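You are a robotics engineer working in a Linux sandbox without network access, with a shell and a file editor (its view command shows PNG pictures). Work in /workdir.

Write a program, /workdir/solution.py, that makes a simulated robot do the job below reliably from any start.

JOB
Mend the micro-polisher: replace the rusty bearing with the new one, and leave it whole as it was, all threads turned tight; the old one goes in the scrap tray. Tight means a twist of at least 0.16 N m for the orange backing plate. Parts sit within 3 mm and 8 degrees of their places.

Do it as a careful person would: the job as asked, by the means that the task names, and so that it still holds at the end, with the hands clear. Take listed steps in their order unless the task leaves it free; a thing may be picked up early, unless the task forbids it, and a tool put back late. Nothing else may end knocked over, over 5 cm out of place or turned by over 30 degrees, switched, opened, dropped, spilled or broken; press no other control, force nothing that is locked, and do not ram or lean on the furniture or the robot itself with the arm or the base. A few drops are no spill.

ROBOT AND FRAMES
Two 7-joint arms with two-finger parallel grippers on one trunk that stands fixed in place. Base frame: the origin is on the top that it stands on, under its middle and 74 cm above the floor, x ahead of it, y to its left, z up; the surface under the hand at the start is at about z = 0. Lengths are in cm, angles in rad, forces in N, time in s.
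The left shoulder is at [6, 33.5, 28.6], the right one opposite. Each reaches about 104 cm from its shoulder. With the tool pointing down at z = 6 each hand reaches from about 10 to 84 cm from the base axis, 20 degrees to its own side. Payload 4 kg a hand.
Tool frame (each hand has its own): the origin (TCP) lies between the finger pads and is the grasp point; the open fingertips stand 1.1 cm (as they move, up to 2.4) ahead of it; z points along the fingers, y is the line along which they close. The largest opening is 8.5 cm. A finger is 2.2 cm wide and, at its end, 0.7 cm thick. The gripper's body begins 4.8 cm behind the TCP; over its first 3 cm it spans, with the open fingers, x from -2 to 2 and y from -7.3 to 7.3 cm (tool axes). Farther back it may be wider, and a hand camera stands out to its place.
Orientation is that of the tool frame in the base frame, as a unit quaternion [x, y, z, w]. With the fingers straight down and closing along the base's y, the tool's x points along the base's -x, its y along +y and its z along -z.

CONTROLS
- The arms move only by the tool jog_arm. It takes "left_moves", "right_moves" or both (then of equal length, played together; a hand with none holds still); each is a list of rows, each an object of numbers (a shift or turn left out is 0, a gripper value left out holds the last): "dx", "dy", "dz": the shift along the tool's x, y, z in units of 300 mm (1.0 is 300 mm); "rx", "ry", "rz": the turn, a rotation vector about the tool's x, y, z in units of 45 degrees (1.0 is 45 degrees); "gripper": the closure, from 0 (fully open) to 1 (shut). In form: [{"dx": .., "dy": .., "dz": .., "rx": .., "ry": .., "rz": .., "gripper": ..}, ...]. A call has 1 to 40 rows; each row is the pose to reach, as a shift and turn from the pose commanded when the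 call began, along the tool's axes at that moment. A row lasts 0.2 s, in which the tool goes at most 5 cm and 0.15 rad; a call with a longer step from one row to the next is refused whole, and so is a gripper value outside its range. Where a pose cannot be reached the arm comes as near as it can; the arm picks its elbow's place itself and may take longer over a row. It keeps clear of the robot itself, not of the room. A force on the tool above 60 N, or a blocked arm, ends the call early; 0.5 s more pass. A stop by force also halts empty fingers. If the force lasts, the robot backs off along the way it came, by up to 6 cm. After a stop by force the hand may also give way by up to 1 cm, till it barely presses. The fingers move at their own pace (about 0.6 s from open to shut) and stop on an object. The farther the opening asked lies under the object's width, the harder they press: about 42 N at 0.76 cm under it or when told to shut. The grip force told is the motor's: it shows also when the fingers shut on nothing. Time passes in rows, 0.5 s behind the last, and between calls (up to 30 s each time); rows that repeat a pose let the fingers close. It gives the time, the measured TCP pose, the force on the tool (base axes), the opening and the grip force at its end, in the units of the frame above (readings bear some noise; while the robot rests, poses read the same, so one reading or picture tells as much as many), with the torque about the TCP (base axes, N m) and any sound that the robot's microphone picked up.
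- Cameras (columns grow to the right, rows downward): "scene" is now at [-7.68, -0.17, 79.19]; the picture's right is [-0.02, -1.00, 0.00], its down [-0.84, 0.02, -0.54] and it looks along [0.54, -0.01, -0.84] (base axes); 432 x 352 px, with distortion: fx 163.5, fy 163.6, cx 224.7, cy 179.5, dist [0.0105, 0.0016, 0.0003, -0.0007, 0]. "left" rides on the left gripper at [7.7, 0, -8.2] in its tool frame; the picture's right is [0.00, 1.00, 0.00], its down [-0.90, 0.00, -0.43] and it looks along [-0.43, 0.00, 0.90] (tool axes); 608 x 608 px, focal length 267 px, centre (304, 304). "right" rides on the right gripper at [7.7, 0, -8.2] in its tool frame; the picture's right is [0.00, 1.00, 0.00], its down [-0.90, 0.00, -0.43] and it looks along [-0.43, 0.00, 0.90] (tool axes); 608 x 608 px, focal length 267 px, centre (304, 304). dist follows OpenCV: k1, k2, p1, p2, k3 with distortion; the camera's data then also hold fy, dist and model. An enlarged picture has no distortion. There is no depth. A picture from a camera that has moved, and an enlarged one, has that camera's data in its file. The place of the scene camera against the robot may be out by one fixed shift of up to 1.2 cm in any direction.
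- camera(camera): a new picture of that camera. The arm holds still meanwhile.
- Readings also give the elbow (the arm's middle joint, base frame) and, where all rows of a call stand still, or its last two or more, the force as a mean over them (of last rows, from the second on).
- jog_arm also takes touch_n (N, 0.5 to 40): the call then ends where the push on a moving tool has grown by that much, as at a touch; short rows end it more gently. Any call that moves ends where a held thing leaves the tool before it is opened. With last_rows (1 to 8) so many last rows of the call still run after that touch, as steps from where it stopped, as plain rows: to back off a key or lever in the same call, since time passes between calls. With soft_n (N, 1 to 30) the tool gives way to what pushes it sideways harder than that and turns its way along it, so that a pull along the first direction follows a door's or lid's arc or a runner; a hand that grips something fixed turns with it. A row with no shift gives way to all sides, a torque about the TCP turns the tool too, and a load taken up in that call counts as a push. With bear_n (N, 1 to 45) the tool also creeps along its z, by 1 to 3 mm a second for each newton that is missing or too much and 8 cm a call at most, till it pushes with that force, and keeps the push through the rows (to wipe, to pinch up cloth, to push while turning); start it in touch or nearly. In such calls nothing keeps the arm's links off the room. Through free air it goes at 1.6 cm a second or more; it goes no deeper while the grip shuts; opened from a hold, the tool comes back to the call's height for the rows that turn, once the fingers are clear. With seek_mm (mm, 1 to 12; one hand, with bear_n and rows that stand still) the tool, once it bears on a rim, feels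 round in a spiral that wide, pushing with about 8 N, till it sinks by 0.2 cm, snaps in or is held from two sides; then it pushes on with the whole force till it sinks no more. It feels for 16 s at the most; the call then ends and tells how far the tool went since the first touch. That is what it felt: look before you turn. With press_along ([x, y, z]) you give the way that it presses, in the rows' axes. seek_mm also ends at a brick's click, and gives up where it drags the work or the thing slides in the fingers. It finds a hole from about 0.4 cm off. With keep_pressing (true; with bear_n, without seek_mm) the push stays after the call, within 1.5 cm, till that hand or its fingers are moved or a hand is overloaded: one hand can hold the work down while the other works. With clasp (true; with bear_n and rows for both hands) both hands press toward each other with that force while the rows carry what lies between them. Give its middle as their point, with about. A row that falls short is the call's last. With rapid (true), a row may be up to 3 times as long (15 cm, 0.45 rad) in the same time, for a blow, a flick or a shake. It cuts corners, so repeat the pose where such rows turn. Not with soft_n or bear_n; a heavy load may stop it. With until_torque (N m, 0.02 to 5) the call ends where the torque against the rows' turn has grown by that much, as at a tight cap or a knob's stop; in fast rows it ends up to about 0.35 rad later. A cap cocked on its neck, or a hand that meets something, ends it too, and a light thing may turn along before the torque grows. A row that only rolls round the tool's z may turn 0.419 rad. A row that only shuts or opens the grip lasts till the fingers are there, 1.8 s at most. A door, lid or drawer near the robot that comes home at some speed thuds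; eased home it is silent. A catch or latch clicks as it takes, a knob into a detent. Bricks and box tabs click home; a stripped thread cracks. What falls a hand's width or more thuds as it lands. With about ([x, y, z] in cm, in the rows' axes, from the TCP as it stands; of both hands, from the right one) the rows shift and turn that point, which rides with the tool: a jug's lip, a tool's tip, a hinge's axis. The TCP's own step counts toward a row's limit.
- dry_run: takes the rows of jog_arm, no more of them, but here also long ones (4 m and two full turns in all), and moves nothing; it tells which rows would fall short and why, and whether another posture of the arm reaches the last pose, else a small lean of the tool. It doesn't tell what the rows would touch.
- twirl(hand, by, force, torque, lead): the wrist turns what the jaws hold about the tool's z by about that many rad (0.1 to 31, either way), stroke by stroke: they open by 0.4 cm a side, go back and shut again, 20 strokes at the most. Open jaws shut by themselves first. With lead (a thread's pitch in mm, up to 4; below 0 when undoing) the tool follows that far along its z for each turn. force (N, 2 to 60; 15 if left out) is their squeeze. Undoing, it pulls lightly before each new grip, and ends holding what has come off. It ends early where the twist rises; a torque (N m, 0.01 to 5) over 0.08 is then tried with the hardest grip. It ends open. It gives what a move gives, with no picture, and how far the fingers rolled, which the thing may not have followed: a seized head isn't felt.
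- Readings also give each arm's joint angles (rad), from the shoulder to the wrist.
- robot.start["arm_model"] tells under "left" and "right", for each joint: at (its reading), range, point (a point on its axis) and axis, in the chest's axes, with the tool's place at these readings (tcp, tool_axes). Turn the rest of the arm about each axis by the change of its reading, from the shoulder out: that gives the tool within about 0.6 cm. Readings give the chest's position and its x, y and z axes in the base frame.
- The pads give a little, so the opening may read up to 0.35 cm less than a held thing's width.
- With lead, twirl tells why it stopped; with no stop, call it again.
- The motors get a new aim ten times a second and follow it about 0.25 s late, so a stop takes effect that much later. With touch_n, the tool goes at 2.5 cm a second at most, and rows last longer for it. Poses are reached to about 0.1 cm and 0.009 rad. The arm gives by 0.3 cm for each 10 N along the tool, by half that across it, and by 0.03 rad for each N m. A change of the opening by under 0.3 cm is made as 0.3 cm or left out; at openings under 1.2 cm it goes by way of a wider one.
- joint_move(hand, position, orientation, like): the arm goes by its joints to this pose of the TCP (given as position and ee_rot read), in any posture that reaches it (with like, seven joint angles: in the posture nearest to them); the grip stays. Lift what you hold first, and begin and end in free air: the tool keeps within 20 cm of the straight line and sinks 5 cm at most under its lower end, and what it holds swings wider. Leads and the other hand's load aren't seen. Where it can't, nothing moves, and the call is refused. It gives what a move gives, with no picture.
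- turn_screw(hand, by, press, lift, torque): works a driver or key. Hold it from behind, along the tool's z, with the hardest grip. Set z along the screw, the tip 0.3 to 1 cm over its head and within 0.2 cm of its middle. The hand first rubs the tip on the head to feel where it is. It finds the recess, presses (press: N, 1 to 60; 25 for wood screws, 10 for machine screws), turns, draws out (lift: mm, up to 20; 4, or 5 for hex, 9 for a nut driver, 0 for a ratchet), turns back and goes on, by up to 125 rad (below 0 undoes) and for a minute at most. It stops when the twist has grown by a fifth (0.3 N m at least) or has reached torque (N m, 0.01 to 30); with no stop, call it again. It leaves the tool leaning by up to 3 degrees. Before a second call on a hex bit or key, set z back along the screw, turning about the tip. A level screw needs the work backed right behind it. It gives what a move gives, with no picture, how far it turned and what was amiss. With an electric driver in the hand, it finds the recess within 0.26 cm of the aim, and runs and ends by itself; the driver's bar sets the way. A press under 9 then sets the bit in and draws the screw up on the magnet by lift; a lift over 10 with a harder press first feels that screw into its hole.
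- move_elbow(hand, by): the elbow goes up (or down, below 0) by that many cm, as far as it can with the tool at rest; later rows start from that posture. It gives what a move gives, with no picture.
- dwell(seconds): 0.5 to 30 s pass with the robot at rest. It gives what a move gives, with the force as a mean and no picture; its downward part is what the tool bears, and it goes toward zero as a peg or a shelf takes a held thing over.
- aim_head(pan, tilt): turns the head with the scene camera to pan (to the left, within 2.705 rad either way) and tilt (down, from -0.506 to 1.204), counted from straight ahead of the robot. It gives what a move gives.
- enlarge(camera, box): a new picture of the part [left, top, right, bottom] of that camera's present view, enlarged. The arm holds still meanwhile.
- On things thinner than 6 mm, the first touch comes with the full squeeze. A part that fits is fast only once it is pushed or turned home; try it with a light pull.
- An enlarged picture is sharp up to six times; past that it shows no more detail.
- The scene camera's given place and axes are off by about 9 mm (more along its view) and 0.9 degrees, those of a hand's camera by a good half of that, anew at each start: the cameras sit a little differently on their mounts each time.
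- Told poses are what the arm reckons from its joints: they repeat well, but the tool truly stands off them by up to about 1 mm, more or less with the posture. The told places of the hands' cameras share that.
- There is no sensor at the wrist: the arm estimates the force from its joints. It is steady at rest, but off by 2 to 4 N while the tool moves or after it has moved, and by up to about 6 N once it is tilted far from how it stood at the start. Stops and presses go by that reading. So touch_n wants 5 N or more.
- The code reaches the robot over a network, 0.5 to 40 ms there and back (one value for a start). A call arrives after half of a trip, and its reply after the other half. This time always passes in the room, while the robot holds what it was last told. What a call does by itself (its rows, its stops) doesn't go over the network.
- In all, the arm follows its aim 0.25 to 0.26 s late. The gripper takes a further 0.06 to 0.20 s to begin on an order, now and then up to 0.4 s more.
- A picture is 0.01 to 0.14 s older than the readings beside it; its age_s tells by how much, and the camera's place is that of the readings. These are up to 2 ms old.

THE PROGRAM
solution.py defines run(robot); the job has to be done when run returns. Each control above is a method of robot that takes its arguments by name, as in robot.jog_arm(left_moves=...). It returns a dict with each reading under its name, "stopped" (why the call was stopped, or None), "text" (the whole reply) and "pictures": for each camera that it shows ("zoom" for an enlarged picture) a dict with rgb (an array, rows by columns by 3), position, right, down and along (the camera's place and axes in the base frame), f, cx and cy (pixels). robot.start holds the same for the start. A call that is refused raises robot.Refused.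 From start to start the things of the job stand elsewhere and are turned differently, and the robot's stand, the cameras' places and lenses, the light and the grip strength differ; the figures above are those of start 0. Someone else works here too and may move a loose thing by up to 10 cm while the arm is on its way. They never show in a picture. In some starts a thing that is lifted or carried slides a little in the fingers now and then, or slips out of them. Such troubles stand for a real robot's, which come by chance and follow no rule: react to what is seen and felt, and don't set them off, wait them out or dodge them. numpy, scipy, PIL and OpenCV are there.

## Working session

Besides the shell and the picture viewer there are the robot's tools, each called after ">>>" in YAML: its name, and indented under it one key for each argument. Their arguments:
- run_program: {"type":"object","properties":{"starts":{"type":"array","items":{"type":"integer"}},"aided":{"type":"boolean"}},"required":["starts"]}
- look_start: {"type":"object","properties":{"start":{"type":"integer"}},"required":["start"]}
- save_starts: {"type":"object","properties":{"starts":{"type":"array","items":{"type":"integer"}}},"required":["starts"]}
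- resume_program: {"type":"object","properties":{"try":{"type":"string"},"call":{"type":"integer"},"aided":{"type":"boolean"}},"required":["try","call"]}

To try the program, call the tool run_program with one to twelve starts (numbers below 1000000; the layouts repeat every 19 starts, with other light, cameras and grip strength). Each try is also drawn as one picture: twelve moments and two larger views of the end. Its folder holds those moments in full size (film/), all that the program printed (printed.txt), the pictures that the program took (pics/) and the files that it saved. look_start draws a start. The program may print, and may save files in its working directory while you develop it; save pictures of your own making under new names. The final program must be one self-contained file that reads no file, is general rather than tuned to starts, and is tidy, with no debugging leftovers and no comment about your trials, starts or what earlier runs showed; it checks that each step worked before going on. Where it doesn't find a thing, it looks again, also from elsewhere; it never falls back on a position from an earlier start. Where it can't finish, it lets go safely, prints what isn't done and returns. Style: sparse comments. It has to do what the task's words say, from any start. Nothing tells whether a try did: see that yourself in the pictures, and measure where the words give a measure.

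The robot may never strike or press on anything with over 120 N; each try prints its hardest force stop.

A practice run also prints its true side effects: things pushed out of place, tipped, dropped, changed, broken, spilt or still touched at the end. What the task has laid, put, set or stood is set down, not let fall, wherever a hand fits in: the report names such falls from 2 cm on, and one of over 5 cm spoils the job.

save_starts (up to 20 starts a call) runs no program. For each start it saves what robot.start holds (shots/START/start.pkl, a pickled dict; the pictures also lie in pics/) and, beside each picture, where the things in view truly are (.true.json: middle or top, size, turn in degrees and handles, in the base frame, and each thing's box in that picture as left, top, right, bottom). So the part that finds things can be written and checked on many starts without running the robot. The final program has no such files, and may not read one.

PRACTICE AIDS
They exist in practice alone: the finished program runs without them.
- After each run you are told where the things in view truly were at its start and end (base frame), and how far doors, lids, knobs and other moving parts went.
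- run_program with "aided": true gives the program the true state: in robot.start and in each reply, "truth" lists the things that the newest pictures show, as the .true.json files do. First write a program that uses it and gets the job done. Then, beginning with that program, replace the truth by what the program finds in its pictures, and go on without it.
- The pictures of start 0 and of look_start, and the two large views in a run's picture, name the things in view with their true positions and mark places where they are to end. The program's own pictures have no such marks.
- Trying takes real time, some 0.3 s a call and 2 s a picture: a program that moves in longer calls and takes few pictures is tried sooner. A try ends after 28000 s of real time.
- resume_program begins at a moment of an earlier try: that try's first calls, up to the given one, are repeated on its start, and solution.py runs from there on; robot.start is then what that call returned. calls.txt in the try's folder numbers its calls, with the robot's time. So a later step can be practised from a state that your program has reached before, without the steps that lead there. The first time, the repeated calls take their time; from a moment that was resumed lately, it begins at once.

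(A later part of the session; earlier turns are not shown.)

```bash
cd /workdir; cat src/d_job.py
```

```text
TRAVEL = 20.0
SWING = 38.0
TRAY_FLOOR = 0.4
BARREL_RADIUS = 2.6
STRADDLE = 2.4
LIGHT, FIRM = 20.0, 42.0
LINKS = 11
POLE = np.array([[-5.0, 0.0, z, 6.0] for z in range(0, 85, 6)])
OVERVIEWS = [(42, 18), (28, 16), (56, 14), (36, 30), (22, 8)]
HEADINGS = np.arange(24) * np.pi / 12
STROKE = 2.2
PITCH = 0.125
PRESS = {NEW: 42, SEAL: 35, PAD: 30}


def hand_spheres(pos, rot, opening):
    half = opening / 2
    fingers = [(0, side * y, z, r) for y, z, r in ((half + 0.3, fingertip(opening) - 1.1, 1.1), (half + 1.2, -2.0, 1.6),
                                                   (2.6 + 0.33 * opening, -6.3, 2.0)) for side in (-1, 1)]
    spheres = np.array(fingers + [(7.7, 0, -10, 3.2)] + [(0, 0, -z, 4.0) for z in (10, 15, 20, 25)])
    return np.c_[pos + rot.apply(spheres[:, :3]), spheres[:, 3]]


def link_spheres(shoulder, elbow, wrist):
    points = np.r_[np.linspace(shoulder, elbow, 8)[3:], np.linspace(elbow, wrist, 7)[1:]]
    return np.c_[points, np.full(len(points), 4.7)]


def gap(some, others):
    return (np.linalg.norm(some[:, None, :3] - others[:, :3], axis=2) - some[:, None, 3] - others[:, 3]).min()


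def whole_arm(hand, joints, opening):
    tcp, tool, points = hand.arm.forward(joints)
    return np.r_[hand_spheres(tcp, Rot.from_matrix(tool), opening), link_spheres(*points[1:6:2])]


def wing_offset(part, yaw, heading):
    """From a part's axis to the point midway between the fingers that hold it."""
    across = unit(heading + np.pi / 2)
    return part.winged * np.sign(across @ unit(yaw)) * (WING - part.radius) / 2 * across


class Job:
    def __init__(self, robot):
        self.robot = robot
        self.hands = [Hand(robot, 'left'), Hand(robot, 'right')]
        self.holder, self.worker = self.hands
        self.fitted = [TIP, OLD] + STACK[::-1]
        self.lying = {}
        self.table = None
        self.holding = self.tight = self.scrapped = False
        self.wing_in_hand = 0.0

    # Finding things and room

    def survey(self):
        views = [View(hand.first_picture, hand.camera_error) for hand in self.hands if not hand.calibrated]
        for hand in self.hands:
            hand.rise(HIGH)
        for count, (x, y) in enumerate(OVERVIEWS):
            for hand in self.hands:
                hand.swing(np.array([x, hand.arm.side * y, HIGH]), upright(-hand.arm.side * 0.3, 0.35))
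            views += [hand.look() for hand in self.hands]
            if count:
                table = Table(views)
                found = [table.find(BODY, turns=True), table.find(SCRAP_TRAY), table.find(PARTS_TRAY)]
                log('survey', *found)  #DEV
                if min(score for _, _, score in found) > 0.55:
                    break
        else:
            if min(score for _, _, score in found) < 0.4:
                raise Trouble('the polisher or a tray was not found')
        (self.spindle, self.yaw, _), (self.scrap, _, _), (tray, _, _) = found
        if self.table is None:
            self.table, self.lying[NEW] = table, tray
            table.map_room(self.spindle, self.yaw)
        for hand, view in zip(self.hands, views[-2:]):
            hand.wood = wood_colour(view)
            self.rest(hand)

    def fixtures(self, without=None):
        body = [[*(self.spindle - back * unit(self.yaw)), 3.0, 3.4] for back in np.linspace(0, 20.5, 9)]
        stack = [[*self.spindle, z, 2.7] for z in (7, 10, 13)]
        parts = [[*place, 0.8, part.extent] for part, place in self.lying.items()
                 if part is not without]
        return np.array(body + stack + parts)

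    def clearance(self, hand, pos, heading, opening, obstacles):
        """The least gap round a hand and its arm at an upright pose; below 0 also where it cannot reach."""
        arm, wrist = hand.arm, pos + hand.arm.wrist * UP
        span = np.linalg.norm(wrist - arm.shoulder)
        spheres = np.r_[hand_spheres(pos, upright(heading), opening), link_spheres(arm.shoulder, arm.elbow(wrist), wrist)]
        return min(gap(spheres, np.r_[obstacles, POLE]), self.table.gap(spheres), span - 23.0,
                   arm.upper + arm.fore - 1.5 - span, 10 * (2.6 - abs(wrap(heading - arm.azimuth(pos)))))

    def other_arm(self, hand):
        other = self.hands[hand is self.hands[0]]
        return whole_arm(other, other.joints, other.opening)

    def best_heading(self, hand, pos, opening, obstacles, headings=HEADINGS, liking=None):
        """The heading with the most room, and that room."""
        liked = hand.heading if liking is None else liking
        gaps = np.array([self.clearance(hand, pos, heading, opening, obstacles) for heading in headings])
        fingers = np.array([[pos[:2] + side * (opening / 2 + 0.5) * unit(heading + np.pi / 2) for side in (-1, 1)]
                            for heading in headings])
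        bare = np.minimum(self.table.read(self.table.room, fingers).min(1), 1.5)
        best = np.argmax(np.minimum(gaps, 3.0) + 0.5 * bare - 0.2 * abs(wrap(np.array(headings) - liked)))
        return wrap(headings[best]), gaps[best]

    def parking(self, part, hands, blocked=()):
        """A bare spot near the spindle that the given hands can work at, and its cost."""
        places = GRID[::2, ::2].reshape(-1, 2)
        room = self.table.read(self.table.room, places)
        fixtures = np.r_[self.fixtures(part), np.reshape(blocked, (-1, 4))]
        apart = (np.linalg.norm(places[:, None] - fixtures[:, :2], axis=2) - fixtures[:, 3]).min(1) - part.extent
        span = np.linalg.norm(places - hands[0].arm.shoulder[:2], axis=1)
        costs = (np.linalg.norm(places - self.spindle, axis=1) + 3 * np.maximum(6.5 + part.extent - room, 0)
                 + 4 * np.maximum(5 - apart, 0) + 3 * np.maximum(span - 60, 0))
        usable = (room > part.extent + 2.0) & (apart > 2.0) & (span > 27) & (span < 70)
        best, least = None, np.inf
        for k in np.argsort(np.where(usable, costs, np.inf))[:usable.sum()]:
            if costs[k] > least:
                break
            gaps = []
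            for hand in hands:
                obstacles = np.r_[fixtures, self.holder_arm] if hand is self.worker else fixtures
                gaps.append(self.clearance(hand, at(places[k], part.reach), self.liking(hand, places[k]),
                                           part.width + 2.0, obstacles))
            if self.worker in hands and min(gaps) > 0.8:
                gaps += [self.clearance(self.worker, at(on_way, TRAVEL), self.heading, part.width, self.holder_arm)
                         for on_way in np.linspace(places[k], self.spindle, 4)[:3]]
            cost = costs[k] + 4 * max(3.0 - min(gaps), 0)
            if min(gaps) > 0.8 and cost < least:
                best, least = places[k], cost
        return best, least

    def liking(self, hand, place):
        return self.heading if hand is self.worker else hand.arm.azimuth(place)

    def hold_pose(self, lean, roll):
        """Fingertips astride the barrel's top, leaning toward the tail and rolled about the barrel's axis."""
        along = at(unit(self.yaw), 0)
        rolled = Rot.from_rotvec(roll * along)
        rot = rolled * upright(self.yaw + np.pi, -lean)
        axis = at(self.spindle, BARREL_RADIUS) - (12.4 - 9.4 * lean) * along
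        touch = axis + rolled.apply(UP) * np.sqrt(BARREL_RADIUS ** 2 - STRADDLE ** 2 / 4)
        return touch - rot.apply([1.1, 0, fingertip(STRADDLE)]), rot

    def plan_hold(self):
        """Choose the holder's pose and the worker's heading; tells how much room they leave."""
        holder, worker, options = self.holder, self.worker, []
        for roll, lean in product((0.0, -0.25, 0.25, -0.5, 0.5), (0.45, 0.3, 0.15)):
            joints, miss = holder.arm.posture(*self.hold_pose(lean, roll))
            spheres = whole_arm(holder, joints, STRADDLE)
            flaw = 30 * miss + 2 * abs(roll) + 3 * max(1.0 - self.table.gap(spheres), 0)
            options.append((flaw, (lean, roll), spheres))
            if flaw < 2 * abs(roll) + 0.5:
                break
        flaw, self.tilts, self.holder_arm = min(options, key=lambda option: option[0])
        pos, links = at(self.spindle, 9.0), self.holder_arm[LINKS:]
        headings = self.yaw + np.array([-1.57, -1.3, -1.05, 1.05, 1.3, 1.57])
        self.heading, room = self.best_heading(worker, pos, 4.6, links, headings, worker.arm.azimuth(pos))
        room = min(room, self.clearance(worker, at(self.spindle, TRAVEL), self.heading, 4.6, links))
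        log('plan', holder.name, 'holds', self.tilts, 'flaw %.2f room %.1f' % (flaw, room), 'heading', self.heading)  #DEV
        return 3 * min(room, 3.0) + min(room, 8.0) - flaw

    def room_at(self, hand, place, holding=False):
        obstacles = np.r_[self.fixtures(NEW), self.holder_arm] if holding else self.fixtures(NEW)
        return self.best_heading(hand, at(place, 3.0), 5.0, obstacles)[1]

    def runner(self, place):
        """The hand for an errand while the polisher is not held: the worker, unless it lacks the room."""
        return max((self.worker, self.holder), key=lambda hand: min(self.room_at(hand, place), 1.0))

    def plan(self, holder, worker):
        """Adopt a division of the work and tell how good it is."""
        self.holder, self.worker = holder, worker
        merit, lying = self.plan_hold(), dict(self.lying)
        relayed = [part for part, place in ((NEW, lying[NEW]), (OLD, self.scrap)) if self.room_at(worker, place, True) < 1.5]
        for part in relayed + STACK:
            place, cost = self.parking(part, [worker])
            merit -= 0.05 * min(cost, 150.0)
            if place is not None:
                self.lying[part] = place
        log('plan merit', merit, [part.name for part in relayed])  #DEV
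        self.trial = dict(self.lying)  #DEV
        self.lying = lying
        return merit - 2 * len(relayed)

    def share_work(self):
        self.plan(*max([self.hands, self.hands[::-1]], key=lambda pair: self.plan(*pair)))

    # Getting about

    def rest(self, hand):
        hand.rise(SWING)
        hand.grip(OPEN)
        hand.swing(np.array([48.0, hand.arm.side * 35.0, 58.0]), upright(0.0, 0.9))

    def travel(self, hand, place, heading):
        rot = upright(heading)
        goal = hand.arm.within_reach(at(place, TRAVEL), rot)
        if hand.pos[2] > TRAVEL + 5:
            hand.swing(at(place, SWING), rot)
        else:
            hand.rise(TRAVEL)
            other = self.other_arm(hand)
            tight = min(self.clearance(hand, p, direction(r.apply([1, 0, 0])), hand.opening, other)
                        for p, r in hand.path(goal, rot, 4.0))
            if tight < 1.0 and np.linalg.norm(hand.pos - goal) > 6:
                log('detour', tight)  #DEV
                if self.holding:
                    hand.move(at(self.spindle, TRAVEL), upright(self.heading))
                else:
                    hand.rise(SWING)
                    hand.swing(at(place, SWING), rot)
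        hand.move(goal, rot)

    def calibrate(self, hand):
        """Find the camera's mounting error, and the spindle, from several views of the pad; False if that fails."""
        seen = []
        facing = hand.arm.azimuth(self.spindle)
        centre = at(self.spindle, PAD.top)
        self.travel(hand, self.spindle, facing)
        for turn, back, side, height in ((0, 0, 0, 16), (-1.1, 0, 0, 5), (0, 5, 3, 8), (1.1, 0, 0, 5), (0, 0, -2, 5)):
            heading = facing + turn
            pos = centre + at(side * unit(heading + np.pi / 2) - back * unit(heading), height)
            hand.move(hand.arm.within_reach(pos, upright(heading)), upright(heading))
            view = hand.look(centre, 5.0)
            sighting = locate(view, PAD, centre, 2.0, depth=0.8)
            log('cal', sighting, true('pad'))  #DEV
            if sighting.score < 0.3:
                break
            seen.append((view, sighting.pos))
        self.rest(hand)
        if len(seen) < 5:
            return False

        def misfit(unknown):
            rows = [(View(view.picture, unknown[:6]).project(at(unknown[6:], PAD.top)) - view.project(pos))
                    * np.linalg.norm(pos - view.pos) / view.f / 0.04 for view, pos in seen]
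            return np.r_[np.concatenate(rows), unknown[:3] / 0.4, unknown[3:6] / 0.008]

        fit = least_squares(misfit, np.r_[np.zeros(6), self.spindle], x_scale=[1, 1, 1, 0.03, 0.03, 0.03, 1, 1])
        log('calibrated', hand.name, fit.x[:3], fit.x[3:6] * 57.3, fit.x[6:], fit.fun)  #DEV
        if abs(fit.fun[:10]).max() > 4:
            return False
        hand.camera_error, self.spindle, hand.calibrated = fit.x[:6], fit.x[6:], True
        return True

    # Holding the polisher

    def take_hold(self):
        """Set the holder's fingertips on the barrel; False unless the polisher is where it was seen."""
        holder = self.holder
        pos, rot = self.hold_pose(*self.tilts)
        holder.grip(STRADDLE)
        holder.swing(at(pos, SWING), rot)
        holder.move(at(pos, TRAVEL), rot)
        self.holding = True
        if holder.slide(pos + 1.4 * UP, rot, 0.6, touch_n=12) and not holder.slide(pos - UP, rot, 0.2, touch_n=7):
            if abs(holder.pos[2] - pos[2]) < 0.7 and self.bear_down(LIGHT) and self.find_spindle():
                return True
        self.let_go()
        return False

    def bear_down(self, force):
        """Have the holder press straight down; False if it is not on the barrel."""
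        holder = self.holder
        level = self.hold_pose(*self.tilts)[0][2]
        holder.push(np.zeros(3), 1)
        for _ in range(6):
            excess = holder.force - force * UP
            if abs(excess).max() < 5 or abs(holder.pos[2] - level) > 0.8:
                break
            holder.push(np.clip(excess * [0.018, 0.018, 0.033], -1.0, 1.0))
        return holder.force[2] > force - 8 and abs(holder.pos[2] - level) < 0.8

    def find_spindle(self):
        self.travel(self.worker, self.spindle, self.heading)
        return self.inspect(self.fitted[-1], settled=True) is not None

    def keep_hold(self, force):
        for _ in range(3):
            if (self.holding or self.take_hold()) and self.bear_down(force):
                return
            self.let_go()
            self.survey()
            self.plan_hold()
            self.find_spindle()
            self.rest(self.worker)
        raise Trouble('the polisher could not be held down')

    def let_go(self):
        self.rest(self.worker)
        if self.holding:
            self.holder.push(4.0 * UP, 8)
            self.holding = False
        self.rest(self.holder)

    def set_up(self):
        for _ in range(4):
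            self.survey()
            self.share_work()
            if not self.calibrate(self.worker):
                continue
            if self.room_at(self.worker, self.lying[NEW], True) < 1.5:
                hand = self.runner(self.lying[NEW])
                if not (hand.calibrated or self.calibrate(hand)):
                    continue
                self.hand_over(hand, NEW)
< truncated lines 313-390 >
    def close_on(self, hand, part, pos, squeeze=4.0):
        if not hand.slide(pos + 0.1 * UP, stride=0.5, touch_n=7) and hand.pos[2] > pos[2] + 0.3:
            return False
        hand.slide(pos)
        hand.grip(squeeze if part is PAD else 0)
        hand.held, hand.dropped = part, None
        return hand.holds()

    def set_down(self, hand, place, floor=0.0):
        """Lower the held part till it touches and let it go; False if it is lost or something is in the way."""
        part = hand.held
        level = floor + part.reach
        hand.move(at(place, level + 4.0))
        if hand.holds() and hand.slide(at(place, level + 1.0), stride=0.5, touch_n=7):
            hand.slide(at(place, level - 0.45), stride=0.15, touch_n=5)
        if not hand.holds():
            return False
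        if hand.pos[2] > level + 1.2:
            hand.rise(TRAVEL)
            return False
        self.lying[part] = place - wing_offset(part, hand.heading + self.wing_in_hand, hand.heading)
        hand.release(part)
        hand.rise(level + 4.0)
        return True

    def park(self, hand, taker=None):
        """Put the held part on a bare spot that its next taker can reach; False if it slips out on the way."""
        part, blocked = hand.held, []
        for _ in range(4):
            place, _ = self.parking(part, [hand] if taker in (None, hand) else [taker, hand], blocked)
            if place is None:
                break
            self.travel(hand, place, self.liking(hand, place))
            if hand.holds() and self.set_down(hand, place):
                return True
            if not hand.holds():
                return False
            blocked.append([*place, 1.0, 4.0])
        raise Trouble(f'there is no room to put the {part.name} down')

    def discard(self, hand):
        """Set the held old bearing down in the scrap tray and see that it is there."""
        for _ in range(4):
            obstacles = np.r_[self.fixtures(), self.other_arm(hand)]
            heading, room = self.best_heading(hand, at(self.scrap, 3.0), 4.6, obstacles)
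            if room < (1.5 if self.holding else -1.0) or not hand.holds():
                break
            self.travel(hand, self.scrap, heading)
            place, _, score = Table([hand.look()]).find(SCRAP_TRAY)
            log('scrap', place, score, true('scrap'))  #DEV
            if score < 0.4:
                break
            moved, self.scrap = np.linalg.norm(place - self.scrap), place
            if moved < 2.0 and self.set_down(hand, place, TRAY_FLOOR):
                hand.rise(OLD.height + 6.0)
                seen = self.sight(hand, OLD, place)
                self.scrapped = seen is not None and seen.pos[2] > OLD.height + TRAY_FLOOR / 2
                break
        return self.scrapped

    def lay_aside(self, hand):
        if hand.held is not OLD:
            return self.park(hand)
        return self.discard(hand) or hand.holds() and self.park(hand, self.runner(self.scrap))

    def bring(self, hand, part, deliver):
        """Deliver a part, picking it up first, and again whenever it gets lost on the way."""
        for _ in range(8):
            if not (hand.holds() or self.pick(hand, part)):
                if not self.holding:
                    break
                self.fetch(part)
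            elif deliver():
                return
            elif not hand.holds():
                hand.held = None
                self.lying.setdefault(part, (hand.pos if hand.dropped is None else hand.dropped)[:2])
                log('lost', part.name, self.lying[part])  #DEV
        raise Trouble(f'the {part.name} could not be brought to its place')

    def hand_over(self, hand, part):
        """Put a part where the worker can get at it while the polisher is held."""
        self.bring(hand, part, partial(self.park, hand, self.worker))
        self.rest(hand)

    def fetch(self, part):
        """Leave the polisher to get a part that has strayed out of the worker's room."""
        self.let_go()
        try:
            self.hand_over(self.worker, part)
        except Trouble:
            self.rest(self.worker)
            self.hand_over(self.holder, part)
        self.keep_hold(LIGHT)

    # The spindle

    def inspect(self, part, settled=False):
        """Measure the spindle afresh and find where on it the uppermost part sits; None if it is not there."""
        hand = self.worker
        mark = TIP if part.top <= TIP.top else part if settled else None
        for lift in (3.5, 6.0):
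            hand.move(at(self.spindle, max(part.top, TIP.top) + lift))
            view = hand.look(at(self.spindle, max(part.top, 9.5)), 3.5)
            if mark:
                seen = locate(view, mark, at(self.spindle, mark.top), 0.9, step=0.05)
                log('mark', mark.name, seen)  #DEV
                if seen.score > 0.42:
                    self.spindle = seen.pos[:2]
            tops = np.arange(part.top, max(part.seat, TIP.top) + part.height + 0.4, 0.8)
            seen = max((locate(view, part, at(self.spindle, top), 0.5, yaw=self.yaw, turn=0.3) for top in tops),
                       key=lambda sighting: sighting.score)
            ray = seen.pos - view.pos
            seen.pos = view.pos + ray * ((self.spindle - view.pos[:2]) @ ray[:2]) / (ray[:2] @ ray[:2])
            dev_seen('inspect', view, part, seen)  #DEV
            if seen.score > 0.33 and (part is PAD or seen.pos[2] > part.top - 0.5):
                return seen
        return None

    def stroke_range(self):
        """The heading from which a clockwise stroke has the most room."""
        hand, pos = self.worker, at(self.spindle, 14.0)
        starts = hand.arm.azimuth(pos) + STROKE / 2 + np.linspace(-0.9, 0.9, 7)
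        room = [min(self.clearance(hand, pos, start - turn, 6.2, self.other_arm(hand))
                    for turn in np.linspace(0, STROKE, 9)) for start in starts]
        return starts[np.argmax(np.minimum(room, 3.0) - 0.1 * abs(starts - starts[3]))]

    def regrip(self, pos, heading):
        """Let the plate go, turn back to a heading and grip it again."""
        hand = self.worker
        hand.grip(6.4)
        hand.move(pos, upright(heading))
        hand.grip(0)
        return hand.holds()

    def unscrew(self):
        hand = self.worker
        pos, start = at(self.spindle, PLATE.seat + PLATE.reach + 0.2), self.stroke_range() - STROKE
        hand.grip(6.6)
        hand.move(pos + 3.0 * UP, upright(start))
        if not self.close_on(hand, PLATE, pos):
            return False
        for count in range(24):
            hand.turn(STROKE, 0.15, PITCH)
            if count >= 11 and hand.slide(hand.aim[0] + 1.4 * UP, stride=0.12, touch_n=7):
                return hand.holds()
            if not (hand.holds() and self.regrip(pos, start)):
                break
        return False

    def pull_off(self, part, seen):
        """Draw a part off in short stages, so that a slip is noticed before the fingers drag the spindle."""
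        hand = self.worker
        level = part.seat if part is PAD else max(seen.pos[2] - part.height, part.seat)
        deeper = min(level - part.seat, part.inset - 0.1)
        pos = at(self.spindle + wing_offset(part, seen.yaw, self.heading), level + part.reach - deeper)
        clear = max(TIP.top, part.seat) + part.reach + 1.5
        hand.grip(min(part.width + 1.6, OPEN))
        hand.move(at(pos, clear), upright(self.heading), within=0.12)
        if not self.close_on(hand, part, pos, squeeze=2.5):
            return False
        self.wing_in_hand = wrap(seen.yaw - self.heading)
        stage = 1.2 if part in (OLD, NEW, SEAL) else 3.0
        while hand.holds() and hand.pos[2] < clear:
            height = hand.pos[2]
            if not hand.push(stage * UP, int(stage / 0.3)) or hand.pos[2] < height + 0.05:
                return False
        return hand.holds()

    def take_off(self, part, settled=True):
        hand = self.worker
        for _ in range(5):
            self.keep_hold(FIRM if part in PRESS or part in (OLD, PLATE) else LIGHT)
            self.travel(hand, self.spindle, self.heading)
            seen = self.inspect(part, settled)
            if seen is None:
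                self.lying[part] = self.spindle
                break
            if part.winged and settled and abs(wrap(seen.yaw - self.yaw)) < 0.07:
                self.yaw = seen.yaw
            if self.unscrew() if part is PLATE else self.pull_off(part, seen):
                break
            hand.release(part)
            hand.move(at(hand.pos, max(part.top, TIP.top) + 3.5))
            settled = False
        else:
            raise Trouble(f'the {part.name} does not come off')
        self.fitted.remove(part)
        self.bring(hand, part, partial(self.lay_aside, hand))

    def present(self, part):
        """Bring the held part over the spindle; gives the TCP's offset from its underside, or None."""
        hand = self.worker
        heading = self.yaw - self.wing_in_hand if part.winged else self.stroke_range() if part is PLATE else self.heading
        offset = at(wing_offset(part, self.yaw, heading), part.reach)
        self.travel(hand, self.spindle + offset[:2], heading)
        if not hand.holds():
            return None
        top = hand.pos - offset + part.height * UP
        view = hand.look(top, part.radius + 1.8)
        seen = locate(view, part, top, 0.8, depth=0.8, yaw=self.yaw, turn=0.2, tilt=0.25)
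        dev_seen('held', view, part, seen)  #DEV
        log('offset', hand.pos - seen.pos + part.height * UP - offset, 'true', true(part.name) and hand.pos - true(part.name)[0] + part.height / 2 * UP - offset)  #DEV
        if part is PAD or seen.score < 0.3:
            return offset
        ray = seen.pos - view.pos
        return hand.pos - (view.pos + ray * (top[2] - view.pos[2]) / ray[2]) + part.height * UP

    def put_on(self, part):
        hand = self.worker
        offset = self.present(part)
        if offset is None:
            return False
        over = at(self.spindle, 0) + offset
        hand.move(over + (max(TIP.top, part.seat) + 1.2) * UP, within=0.08)
        if not hand.holds():
            return False
        hand.slide(over + (part.seat - 0.3) * UP, stride=0.2, touch_n=5)
        log('rests at', hand.pos[2] - offset[2])  #DEV
        if part is not PAD and hand.pos[2] > over[2] + TIP.top - 0.3 and hand.holds():
            hand.jog([STILL] * 4, bear_n=10, seek_mm=6)
            log('sought', hand.pos - offset, DEV['r']['text'][:400])  #DEV
            if hand.pos[2] > over[2] + TIP.top - 0.3 and hand.holds():
                self.park(hand)
                return False
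        if part is PLATE:
            self.tight = self.screw_tight()
        elif hand.holds():
            hand.jog([STILL] * 15, bear_n=PRESS.get(part, 12))
            log('pressed to', hand.pos[2] - offset[2])  #DEV
        hand.release(part)
        return True

    def press_home(self, part, top):
        """Press on the part's top with a fingertip on either side of the spindle."""
        hand, opening = self.worker, 2.2 if part is PAD else 1.5
        hand.move(at(self.spindle, top + fingertip(opening) + 1.2))
        hand.grip(opening)
        hand.slide(at(self.spindle, part.top + fingertip(opening) - 0.2), stride=0.2, touch_n=5)
        log('touches', hand.pos[2] - fingertip(opening))  #DEV
        hand.jog([STILL] * 12, bear_n=PRESS.get(part, 20))
        log('pressed', hand.pos[2] - fingertip(opening))  #DEV
        hand.push(1.5 * UP)
        hand.release(part)

    def tighten(self):
        """Add twist in small steps; True once the plate bears well over the torque that counts as tight."""
        hand = self.worker
        if self.bear_down(FIRM):
            for _ in range(12):
                hand.turn(-0.02, 0.02, 0.0)
                if abs(hand.twist) > 0.6:
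                    return True
        return False

    def screw_tight(self):
        hand = self.worker
        start, pos = hand.heading, at(self.spindle, PLATE.seat + PLATE.reach + 0.25)
        self.bear_down(FIRM)
        for count in range(24):
            options = {'bear_n': 6} if count < 3 else {}
            if not hand.turn(-STROKE, 0.15 if count < 9 else 0.1, PITCH, until_torque=0.45, **options) and self.tighten():
                return True
            if not self.regrip(pos, start):
                break
        return False

    def fit(self, part):
        """Put a part on the spindle and see it seated; one that sits amiss comes off for another try."""
        for _ in range(4):
            self.bring(self.worker, part, partial(self.put_on, part))
            seen = self.inspect(part)
            for count in range(2):
                if seen and part is not PLATE and (seen.pos[2] > part.top + 0.2 or part in PRESS and not count):
                    self.press_home(part, max(seen.pos[2], part.top))
                    seen = self.inspect(part)
            if seen is None:
                self.lying[part] = self.spindle
                continue
            self.fitted.append(part)
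            if (np.linalg.norm(seen.pos - at(self.spindle, part.top)) < 0.3 and abs(wrap(seen.yaw - self.yaw)) < 0.08
                    and (part is not PLATE or self.tight)):
                return
            self.take_off(part, settled=False)
        raise Trouble(f'the {part.name} does not seat')

    def scrap_old(self):
        self.let_go()
        if not self.scrapped:
            hand = self.runner(self.scrap)
            if not hand.calibrated:
                self.calibrate(hand)
            self.bring(hand, OLD, partial(self.discard, hand))
            self.rest(hand)

    def steps(self):
        return ([('hold the polisher down', self.set_up)]
                + [(f'take off the {part.name}', partial(self.take_off, part)) for part in STACK + [OLD]]
                + [(f'fit the {part.name}', partial(self.fit, part)) for part in [NEW] + STACK[::-1]]
                + [('leave the rusty bearing in the scrap tray, hands clear', self.scrap_old)])

    def give_up(self):
        """Set down what is held and draw both hands back."""
        for hand in (self.worker, self.holder):
            with suppress(Trouble, self.robot.Refused):
                if hand.holds() and (hand.pos[2] > TRAVEL - 1 or np.linalg.norm(hand.pos[:2] - self.spindle) > 2):
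                    self.park(hand)
            with suppress(Trouble, self.robot.Refused):
                if hand.held:
                    hand.release(hand.held)
                self.rest(hand)


def run(robot):
    job = Job(robot)
    steps = job.steps()
    for index, (name, step) in enumerate(steps):
        try:
            log('===', name)  #DEV
            step()
        except (Trouble, robot.Refused) as trouble:
            log('TROUBLE', traceback.format_exc())  #DEV
            job.give_up()
            print(f'Stopped: {trouble}. Not done: ' + '; '.join(name for name, _ in steps[index:]) + '.')
            return
```

```bash
cd /workdir; sed -n 305,395p src/d_job.py; cat src/z_dev.py
```

```text
            self.share_work()
            if not self.calibrate(self.worker):
                continue
            if self.room_at(self.worker, self.lying[NEW], True) < 1.5:
                hand = self.runner(self.lying[NEW])
                if not (hand.calibrated or self.calibrate(hand)):
                    continue
                self.hand_over(hand, NEW)
            if self.take_hold():
                return
        raise Trouble('the polisher could not be held down')

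    # Loose parts

    def search(self, hand, part):
        """Places where a part may lie: its last one, then the best matches in views from around there."""
        last = self.lying[part]
        yield last
        tried = []
        for offset in [np.zeros(2)] * 2 + [reach * unit(k * np.pi / 2 + reach) for reach in (10, 20) for k in range(4)]:
            over = at(last + offset, TRAVEL)
            liking = hand.heading + (2.0 if tried and not offset.any() else 0.0)
            heading, room = self.best_heading(hand, over, hand.opening, self.other_arm(hand), liking=liking)
            if room < 0.5:
                continue
            self.travel(hand, over[:2], heading)
            centre = at(over, part.height)
            view = hand.look(centre, 14.0)
            known = [place for other, place in self.lying.items() if other is not part]
            for _ in range(2):
                seen = locate(view, part, centre, 13.0, step=0.13,
                              favour=colour_favour(view, part, hand.wood, known + tried))
                dev_seen('search', view, part, seen)  #DEV
                tried.append(seen.pos[:2])
                if seen.score > 0.3:
                    yield seen.pos[:2]

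    def sight(self, hand, part, place):
        """A close look for a part that stands on the top or in a tray; None if it is not there."""
        view = hand.look(at(place, part.height), part.radius + 3.0)
        seen = locate(view, part, at(place, part.height), 2.2, turn=np.pi, favour=colour_favour(view, part, hand.wood))
        around = at(seen.pos, TRAY_FLOOR) + arc(part.extent + 1.4, 0, 0, np.pi, 36)[:, :3]
        masks = colour_masks(view, hand.wood)
        floor = TRAY_FLOOR if view.sample(masks['teal'] + masks['red'], around[None]).mean() > 0.6 else 0.0
        ray = seen.pos - view.pos
        seen = locate(view, part, seen.pos + ray * floor / ray[2], 0.2, yaw=seen.yaw, turn=0.1, step=0.05)
        dev_seen('sight', view, part, seen)  #DEV
        return seen if seen.score > 0.4 else None

    def grasp_heading(self, hand, part, place, yaw=None):
        headings = HEADINGS
        if yaw is not None and part.winged:
            headings = [yaw + turn for turn in wrap(self.heading - self.yaw) + HEADINGS if abs(np.sin(turn)) > 0.85
                        and self.clearance(self.worker, at(self.spindle, 11.0), self.yaw + turn, 4.6,
                                           self.holder_arm[LINKS:]) > 0] or [yaw + self.heading - self.yaw]
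        obstacles = np.r_[self.fixtures(part), self.other_arm(hand)]
        return self.best_heading(hand, at(place, 2.8), part.width + 2.0, obstacles, headings, self.liking(hand, place))

    def pick(self, hand, part):
        """Take a loose part off the top or out of its tray; False if it is not found within reach."""
        for _ in range(6):
            hand.grip(min(part.width + 2.0, OPEN))
            for place in self.search(hand, part):
                heading, room = self.grasp_heading(hand, part, place)
                if room < -1.0:
                    continue
                self.travel(hand, place, heading)
                hand.move(at(place, part.height + 6.0))
                seen = self.sight(hand, part, place)
                if seen:
                    break
            else:
                return False
            place = self.lying[part] = seen.pos[:2]
            heading, _ = self.grasp_heading(hand, part, place, seen.yaw)
            pos = at(place + wing_offset(part, seen.yaw, heading), seen.pos[2] - part.height + part.reach)
            hand.move(at(pos, part.height + 6.0), upright(heading), within=0.12)
            if self.close_on(hand, part, pos):
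                self.wing_in_hand = wrap(seen.yaw - heading)
                hand.slide(pos + 3.0 * UP, stride=0.7)
                if hand.holds():
                    del self.lying[part]
                    return True
            hand.release(part)
            hand.rise(part.height + 6.0)
        return False

    def close_on(self, hand, part, pos, squeeze=4.0):
        if not hand.slide(pos + 0.1 * UP, stride=0.5, touch_n=7) and hand.pos[2] > pos[2] + 0.3:
            return False
        hand.slide(pos)
import pickle, time as _time, traceback
DEV = dict(truth={}, t=0, n=0, calls=0)
np.set_printoptions(precision=2, suppress=True, linewidth=220)
def _out(s):
    with open('log.txt', 'a') as f: f.write(s + '\n')
def log(*a): _out('# ' + ' '.join(('%.3f' % x if isinstance(x, (float, np.floating)) else str(x)) for x in a).replace('np.float64', '').replace('array', ''))
Sighting.__repr__ = lambda s: '%s yaw %.1f tilt %.1f sc %.2f' % (s.pos, np.degrees(s.yaw), np.degrees(s.tilt), s.score)
def dev_read(h, r):
    if r is not DEV.get('r') and r is not h.robot.start: DEV['calls'] += 1
    DEV['t'] = r.get('time', DEV['t']); DEV['r'] = r
    if r.get('pictures'):
        for t in r.get('truth') or []: DEV['truth'][t['name']] = dict(t, when=DEV['t'])
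    for l in r.get('text', '').split('\n'):
        if any(w in l for w in ('sound', 'crack', 'thud', 'click', 'microphone')): log('TEXT', l)
def dev_jog(h, steps, o):
    _out('%4d %s %.0f %s %s-> %s h%.2f j7 %.2f el %s F%s T%.2f op %.2f/%.0f %s' % (DEV['calls'], h.name[0], DEV['t'], steps if isinstance(steps, str) else 'n%d' % len(steps), ''.join('%s=%s ' % (k[:5], v) for k, v in o.items() if k != 'press_along'), h.pos, h.heading, h.roll, np.round(DEV['r'][h.name + '_elbow']).astype(int), h.force.round(1), h.twist, h.opening, h.grip_force, (h.stopped or '').replace('stopped in row', 'row').replace('the force on the tool changed', 'TOUCH')[:45]) + other(h))
def other(h):
    j = DEV.get('job')
    if not j or not j.holding or h is j.holder: return ''
    r, n = DEV['r'], j.holder.name
    return ' | z%.2f F%.0f' % (r[n + '_position'][2], r[n + '_contact_force'][2])
def true(name):
    for k, t in DEV['truth'].items():
        if name in k and 'goal' not in k and t['when'] >= DEV['t'] - 0.5: return np.array(t.get('centre') or t.get('top')), t.get('yaw'), t.get('tilt')
def dev_seen(tag, view, part, seen):
    t = true(part.name); d = ''
    if t:
        c = t[0] + [0, 0, part.height / 2] - (at(0.53 * unit(np.radians(t[1])), 0) if part.winged else 0)
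        d = 'err %s true yaw %s tilt %s' % (seen.pos - c, t[1], t[2])
    log(tag, DEV['calls'], part.name, seen, d)
    DEV['n'] += 1
    pickle.dump(dict(tag=tag, t=DEV['t'], picture={k: v for k, v in view.picture.items() if k != 'rgb'}, call=DEV['calls'], pos=view.pos, axes=view.axes, part=part.name, seen=(seen.pos, seen.yaw, seen.tilt, seen.score), true=t, wood=DEV.get('job') and DEV['job'].worker.wood), open('seen.pkl', 'ab'))
def dev_truth(job, name):
    pass
_run = run
def run(robot):
    _init = Job.__init__
    def init(self, r): _init(self, r); DEV['job'] = self
    Job.__init__ = init
    try: _run(robot)
    except Exception:
        log(traceback.format_exc()); raise
```

```bash
cd /workdir; cat src/b_survey.py src/c_parts.py; tail -40 tmp/mock_0_1.log | cut -c1-220
```

```text
CELL = 0.5
TALLEST = 27.0
GRID = np.stack(np.meshgrid(np.arange(-10, 96, CELL), np.arange(-62, 62, CELL), indexing='ij'), -1)
WOOD = np.array([200.0, 165.0, 115.0])
HUES = {'wood': (36, 22, 0.24), 'purple': (305, 42, 0.1), 'red': (357, 16, 0.33), 'teal': (182, 28, 0.2),
        'yellow': (58, 12, 0.4), 'blue': (226, 25, 0.2), 'rust': (14, 14, 0.3)}


def wood_colour(view):
    pixels = view.rgb[::4, ::4].reshape(-1, 3).astype(float)
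    red, green, blue = pixels.T
    warm = (green > 1.12 * blue) & (red > 0.95 * green) & (red < 1.5 * green) & (red > 50)
    return np.median(pixels[warm], axis=0) if warm.sum() > 200 else WOOD


def colour_masks(view, wood):
    """Masks by colour name, with the colours balanced on how this camera shows the wooden top."""
    balanced = cv2.GaussianBlur(view.rgb * (WOOD / wood / 255).astype(np.float32), (0, 0), 0.8)
    hue, saturation, value = cv2.split(cv2.cvtColor(balanced, cv2.COLOR_RGB2HSV))
    masks = {name: (abs((hue - middle + 180) % 360 - 180) < width) & (saturation > least) & (value > 0.25)
             for name, (middle, width, least) in HUES.items()}
    masks['wood'] = cv2.morphologyEx(np.uint8(masks['wood'] & (value > 0.45)), cv2.MORPH_OPEN, np.ones((11, 11)))
    masks['dark'] = (saturation < 0.35) & (value < 0.55)
    masks['pale'] = (saturation < 0.24) & (value > 0.45)
    masks['brass'] = (masks['wood'] == 0) & (value > 0.7) | (saturation > 0.55) & (abs(hue - 45) < 15)
    return {name: mask.astype(np.float32) for name, mask in masks.items()}


def overview_masks(view):
    """The colour masks of a whole picture; 'seen' is the part of it that the fingers leave free."""
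    rows, columns = np.indices(view.rgb.shape[:2]) / len(view.rgb)
    seen = np.float32((rows < 0.58) | ((abs(columns - 0.5) < 0.16) & (rows < 0.82)))
    return dict({name: mask * seen for name, mask in colour_masks(view, wood_colour(view)).items()}, seen=seen)


def patch(u0, u1, v0, v1):
    """Points that fill a rectangle and its mirror image across the u axis."""
    u, v = np.meshgrid(np.arange(u0, u1 + 0.01, 0.4), np.arange(v0, v1 + 0.01, 0.4))
    return np.r_[np.c_[u.ravel(), v.ravel()], np.c_[u.ravel(), -v.ravel()]]


def annulus(inner, outer):
    points = patch(-outer, outer, 0.2, outer)
    radii = np.linalg.norm(points, axis=1)
    return points[(radii >= inner) & (radii <= outer)]


# Templates: (colour, height, points round the thing's own origin, weight).
BODY = [('purple', 4.0, patch(-12.8, -4.0, 0.2, 2.6), 0.3), ('purple', 4.0, patch(-23.0, -19.4, 0.2, 2.6), 0.2),
        ('purple', 4.0, patch(-18.4, -14.0, 0.2, 2.6), -0.2), ('purple', 4.0, patch(-23.0, -4.0, 3.4, 4.6), -0.3),
        ('wood', 0.0, patch(-22.0, -6.0, 5.0, 6.2), 0.3), ('yellow', 15.2, annulus(0, 2.6), 0.2)]
SCRAP_TRAY = [('red', 1.2, annulus(0, 5.6), 1.0), ('red', 1.2, annulus(7.0, 9.0), -0.6)]
PARTS_TRAY = [('teal', 0.8, annulus(2.4, 4.8), 1.0), ('teal', 1.5, annulus(0, 1.2), -0.2),
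              ('teal', 0.8, annulus(6.4, 8.4), -0.8)]


class Table:
    """What the hand cameras' overviews show, laid onto a grid over the top."""

    def __init__(self, views):
        self.views = [(view, overview_masks(view)) for view in views]
        self.layers = {}

    def map_room(self, spindle, yaw):
        """Per cell, the distance to anything but bare wood (room) and to anything that may be tall (headroom)."""
        along, across = (GRID - spindle) @ unit(yaw), (GRID - spindle) @ unit(yaw + np.pi / 2)
        polisher = (abs(along + 9.8) < 15.0) & (abs(across) < 4.5)
        bare = polisher | (self.count('wood', 0.0) > 1.5) | (self.share('wood', 0.0) > 0.6)
        low = cv2.dilate(np.uint8((self.share('red', 1.2) > 0.4) | (self.share('teal', 1.0) > 0.4)), np.ones((5, 5))) > 0
        self.room, self.headroom = (
            CELL * cv2.distanceTransform(cv2.morphologyEx(np.uint8(free), cv2.MORPH_CLOSE, np.ones((4, 4))), cv2.DIST_L2, 5)
            for free in (bare & ~low, bare | low))

    def gap(self, spheres):
        """The least gap between spheres (x, y, z, radius) and whatever may stand tall."""
        heights = spheres[:, 2]
        return (np.maximum(self.read(self.headroom, spheres) + 0.2 * heights, heights - TALLEST) - spheres[:, 3]).min()

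    def count(self, colour, z):
        if (colour, z) not in self.layers:
            points = np.dstack([GRID, np.full(GRID.shape[:2], z)])
            self.layers[colour, z] = sum(view.sample(masks[colour], points) for view, masks in self.views)
        return self.layers[colour, z]

    def share(self, colour, z):
        return self.count(colour, z) / np.maximum(self.count('seen', z), 1)

    @staticmethod
    def read(layer, points):
        cells = ((np.asarray(points)[..., :2] - GRID[0, 0]) / CELL).astype(np.float32)
        flat = cells.reshape(-1, cells.shape[-2] if cells.ndim > 1 else 1, 2)
        return cv2.remap(layer, flat[..., 1], flat[..., 0], cv2.INTER_LINEAR).reshape(cells.shape[:-1])

    def match(self, template, places, yaw):
        turn = np.array([unit(yaw), unit(yaw + np.pi / 2)])
        return sum(weight * self.read(self.share(colour, z), places[:, None] + points @ turn).mean(1)
                   for colour, z, points, weight in template)

    def find(self, template, turns=False):
        """The best match of a template: place, yaw and score."""
        colour, z, points, _ = template[0]
        seeds = GRID[::2, ::2][self.share(colour, z)[::2, ::2] > 0.4]
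        if not len(seeds):
            return None, 0.0, 0.0
        middle = points.mean(0)[0]
        yaws, centres, step = np.arange(0, 2 * np.pi, 0.12) if turns else [0.0], seeds, 0.25
        if not turns:
            centres = np.r_[seeds, seeds + [2.0, 0.0]]
        for spread in (0.025, 0.008, None):
            scores = np.array([self.match(template, centres - middle * unit(yaw), yaw) for yaw in yaws])
            best = np.unravel_index(scores.argmax(), scores.shape)
            yaw, centre = yaws[best[0]], centres[best[1]]
            if spread:
                yaws = yaw + spread * np.arange(-4, 5) if turns else [0.0]
                centres = centre + step * np.array(list(product(range(-4, 5), repeat=2)))
                step /= 2.5
        return centre - middle * unit(yaw), wrap(yaw), scores.max()


@dataclass(eq=False)
class Part:
    name: str
    radius: float
    height: float
    seat: float         # height of its underside on the polisher
    rings: tuple        # radii of the circles seen on its top
    wall: float         # how far its outer wall reaches down
    inset: float        # fingertips above its underside when gripped
    width: float        # the opening that holds it
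    colour: str
    winged: bool = False

    @property
    def top(self):
        return self.seat + self.height

    @property
    def extent(self):
        return WING if self.winged else self.radius

    @property
    def reach(self):
        """The height of the TCP above its underside when gripped."""
        return self.inset + fingertip(self.width)


PAD = Part('foam pad', 2.68, 2.0, 13.2, (2.59,), 0.96, 0.2, 5.3, 'yellow')
PLATE = Part('backing plate', 2.56, 2.6, 10.6, (2.43, 2.57), 1.0, 1.2, 5.1, 'dark')
SPACER = Part('spacer', 1.1, 1.0, 9.5, (1.1, 0.64), 0.9, 0.2, 2.2, 'pale')
WEIGHT = Part('counterweight', 1.35, 1.1, 8.4, (1.35, 0.55), 1.1, 0.2, 3.8, 'brass', winged=True)
SEAL = Part('dust seal', 1.7, 0.9, 7.5, (1.68, 0.54), 0.8, 0.15, 3.4, 'blue')
COVER = Part('bearing cover', 2.15, 1.4, 6.1, (2.11, 0.55), 1.35, 0.3, 4.28, 'pale')
OLD = Part('rusty bearing', 1.5, 1.4, 5.6, (1.49, 1.22, 0.62), 1.3, 0.6, 3.0, 'rust')
NEW = Part('new bearing', 1.5, 1.4, 5.6, (1.49, 1.22, 0.62), 1.3, 0.6, 2.92, 'red')
TIP = Part('spindle', 0.5, 0.0, 11.6, (0.29,), 1.25, 0.0, 1.0, 'pale')
STACK = [PAD, PLATE, SPACER, WEIGHT, SEAL, COVER]
WING, WING_SPAN = 2.39, 1.07


@dataclass
class Sighting:
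    pos: np.ndarray     # middle of the top face
    yaw: float
    tilt: float
    score: float


def arc(radius, z, middle, span, count):
    angles = middle + span * (np.arange(count) * 2 + 1 - count) / count
    cos, sin, zero = np.cos(angles), np.sin(angles), np.zeros(count)
    return np.c_[radius * cos, radius * sin, zero + z, -sin, cos, zero]


def outline(part, facing):
    """Edge points with their directions, for a camera that stands toward `facing`."""
    if part.winged:
        foot = WING * np.cos(WING_SPAN)
        chord = [[foot, side * v, 0, 0, 1, 0] for side in (-1, 1) for v in np.linspace(1.1, 2.0, 8)]
        return np.r_[arc(part.rings[0], 0, np.pi, 2.3, 28), arc(part.rings[1], 0, 0, np.pi, 20),
                     arc(WING, 0, 0, WING_SPAN, 20), chord]
    rings = [arc(r, 0, 0, np.pi, 40 if r == part.rings[0] else 24) for r in part.rings]
    return np.concatenate(rings + [arc(part.radius, -part.wall, facing, 1.2, 12)])


def edge_field(view, blur):
    """Per pixel, the edge's doubled angle as a vector whose length levels off with the contrast."""
    smooth = cv2.GaussianBlur(view.rgb.astype(np.float32), (0, 0), blur)
    gx, gy = (cv2.Sobel(smooth, cv2.CV_32F, *order, scale=blur * 2.5 / 8) for order in ((1, 0), (0, 1)))
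    xx, yy, xy = (gx * gx).sum(2), (gy * gy).sum(2), (gx * gy).sum(2)
    size = np.sqrt(xx + yy) + 1e-3
    return np.dstack([yy - xx, -2 * xy]) / (size * (size + 25))[..., None]


def edge_score(view, field, edges, places):
    """How well the edges, shifted to each of the places, follow the picture's edges."""
    scores = []
    for some in np.array_split(places, 1 + len(places) // 4000):
        points = some[:, None] + edges[:, :3]
        way = view.project(points + 0.01 * edges[:, 3:]) - view.project(points)
        u, v = way[..., 0], way[..., 1]
        found = view.sample(field, points)
        scores.append(((found[..., 0] * (u * u - v * v) + found[..., 1] * 2 * u * v) / (u * u + v * v + 1e-12)).mean(1))
    return np.concatenate(scores)


def locate(view, part, guess, reach, depth=0.0, yaw=0.0, turn=0.0, tilt=0.0, step=0.1, favour=None):
    """Fit a part's outline within `reach` and `depth` of a guess, `turn` of a yaw and `tilt` of level."""
    if part.winged and reach > 1.0:
        hub = locate(view, replace(part, winged=False), guess, reach, step=step, favour=favour)
        guess, reach, favour = hub.pos, 0.2, None
    sight = view.pos - guess
    ahead = at(unit(direction(sight)), 0)
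    across = np.cross(UP, ahead)
    axes = np.array([ahead, across, sight / sight[2]])
    spans = np.array([reach, reach, depth, turn if part.winged else 0.0, tilt])
    steps = step * np.array([1.0, 1.0, 5.0, 1.0, 1.5])
    counts, best = np.ceil(spans / steps).astype(int), np.zeros(5)
    while True:
        field = edge_field(view, max(1.1, 0.6 * steps[0] * view.f / np.linalg.norm(sight)))
        ranges = [b + s * np.arange(-n, n + 1) for b, s, n in zip(best, steps, counts)]
        shifts = np.stack(np.meshgrid(*ranges[:3], indexing='ij'), -1).reshape(-1, 3)
        places = guess + shifts @ axes
        bonus, favour, score = favour(places) if favour else 0.0, None, -np.inf
        for spin, lean in product(*ranges[3:]):
            rot = Rot.from_rotvec(lean * across) * Rot.from_euler('z', yaw + spin)
            edges = rot.apply(outline(part, direction(sight) - yaw - spin).reshape(-1, 3)).reshape(-1, 6)
            scores = edge_score(view, field, edges, places)
            k = np.argmax(scores + bonus)
            if (scores + bonus)[k] > score:
                score, quality, best = (scores + bonus)[k], scores[k], np.r_[shifts[k], spin, lean]
        if steps[0] < 0.015:
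            return Sighting(guess + best[:3] @ axes, wrap(yaw + best[3]), best[4], quality)
        steps, counts = steps / 2.2, 3 * (spans > 0)


def colour_favour(view, part, wood, avoid=()):
    """A bonus for places that show the part's colour, and a bar on places near those to avoid."""
    mask = colour_masks(view, wood)[part.colour]
    face = arc(0.7 * part.radius, 0, 0, np.pi, 12)[:, :3]

    def favour(places):
        bonus = np.concatenate([0.25 * view.sample(mask, some[:, None] + face).mean(1)
                                for some in np.array_split(places, 1 + len(places) // 20000)])
        for place in avoid:
            bonus[np.linalg.norm(places[:, :2] - place, axis=1) < 1.5] = -1.0
        return bonus

    return favour


# search foam pad [42.36  1.7   2.  ] yaw 0.0 tilt 0.0 sc 0.60
 542 r 781 n4 -> [28.34  9.53 20.  ] h0.26 j7 -0.81 el [ 16 -15  66] F[0. 0. 0.] T0.00 op 7.30/0 
# search foam pad [40.61 15.03  2.  ] yaw 0.0 tilt 0.0 sc 0.29
# search foam pad [22.4  13.82  2.  ] yaw 0.0 tilt 0.0 sc 0.30
 544 r 784 n15 -> [22.4  13.82 20.  ] h2.36 j7 1.14 el [ 13 -13  65] F[0. 0. 0.] T0.00 op 7.30/0 
 545 r 785 n3 -> [22.4  13.82  8.  ] h2.36 j7 1.14 el [15 -8 61] F[0. 0. 0.] T0.00 op 7.30/0 
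# sight foam pad [20.52 15.28  2.  ] yaw 0.0 tilt 0.0 sc 0.22
 547 r 787 n3 -> [22.4  13.82 20.  ] h2.36 j7 1.14 el [ 13 -13  65] F[0. 0. 0.] T0.00 op 7.30/0 
 548 r 789 n9 -> [ 38.44 -16.89  20.  ] h2.36 j7 1.91 el [ 16 -29  69] F[0. 0. 0.] T0.00 op 7.30/0 
# search foam pad [ 35.86 -18.19   2.  ] yaw 0.0 tilt 0.0 sc 0.30
 550 r 792 n14 -> [ 35.86 -18.19  20.  ] h0.52 j7 0.07 el [ 14 -30  70] F[0. 0. 0.] T0.00 op 7.30/0 
 551 r 793 n3 -> [ 35.86 -18.19   8.  ] h0.52 j7 0.09 el [ 22 -25  67] F[0. 0. 0.] T0.00 op 7.30/0 
# sight foam pad [ 34.14 -19.84   2.  ] yaw 0.0 tilt 0.0 sc 0.25
# search foam pad [32.34 -6.7   2.  ] yaw 0.0 tilt 0.0 sc 0.30
 553 r 794 n3 -> [ 35.86 -18.19  20.  ] h0.52 j7 0.07 el [ 14 -30  70] F[0. 0. 0.] T0.00 op 7.30/0 
 554 r 796 n8 -> [64.86 -6.8  20.  ] h0.52 j7 0.12 el [ 36 -20  54] F[0. 0. 0.] T0.00 op 7.30/0 
# search foam pad [ 52.47 -19.54   2.  ] yaw 0.0 tilt 0.0 sc 0.17
# search foam pad [76.07  0.78  2.  ] yaw 0.0 tilt 0.0 sc 0.19
# TROUBLE Traceback (most recent call last):
  File "<string>", line 1002, in fetch
  File "<string>", line 995, in hand_over
  File "<string>", line 991, in bring
Trouble: the foam pad could not be brought to its place

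During handling of the above exception, another exception occurred:

Traceback (most recent call last):
  File "<string>", line 1232, in run
  File "<string>", line 1183, in fit
  File "<string>", line 984, in bring
  File "<string>", line 1005, in fetch
  File "<string>", line 995, in hand_over
  File "<string>", line 991, in bring
Trouble: the foam pad could not be brought to its place

 556 l 797 grip 8.5 -> [48. 35. 58.] h-0.00 j7 -0.12 el [-6 33 69] F[0. 0. 0.] T0.00 op 8.50/0 
 557 l 800 swing -> [48. 35. 58.] h-0.00 j7 -0.12 el [-6 33 69] F[0. 0. 0.] T0.00 op 8.50/0 
 558 r 802 n5 -> [61.39 -8.37 35.62] h0.52 j7 0.12 el [ 34 -21  58] F[0. 0. 0.] T0.00 op 7.30/0 
 559 r 803 grip 8.5 -> [61.39 -8.37 35.62] h0.52 j7 0.12 el [ 34 -21  58] F[0. 0. 0.] T0.00 op 8.50/0 
 560 r 806 swing -> [ 48. -35.  58.] h-0.00 j7 0.13 el [ -6 -32  69] F[0. 0. 0.] T0.00 op 8.50/0 
```

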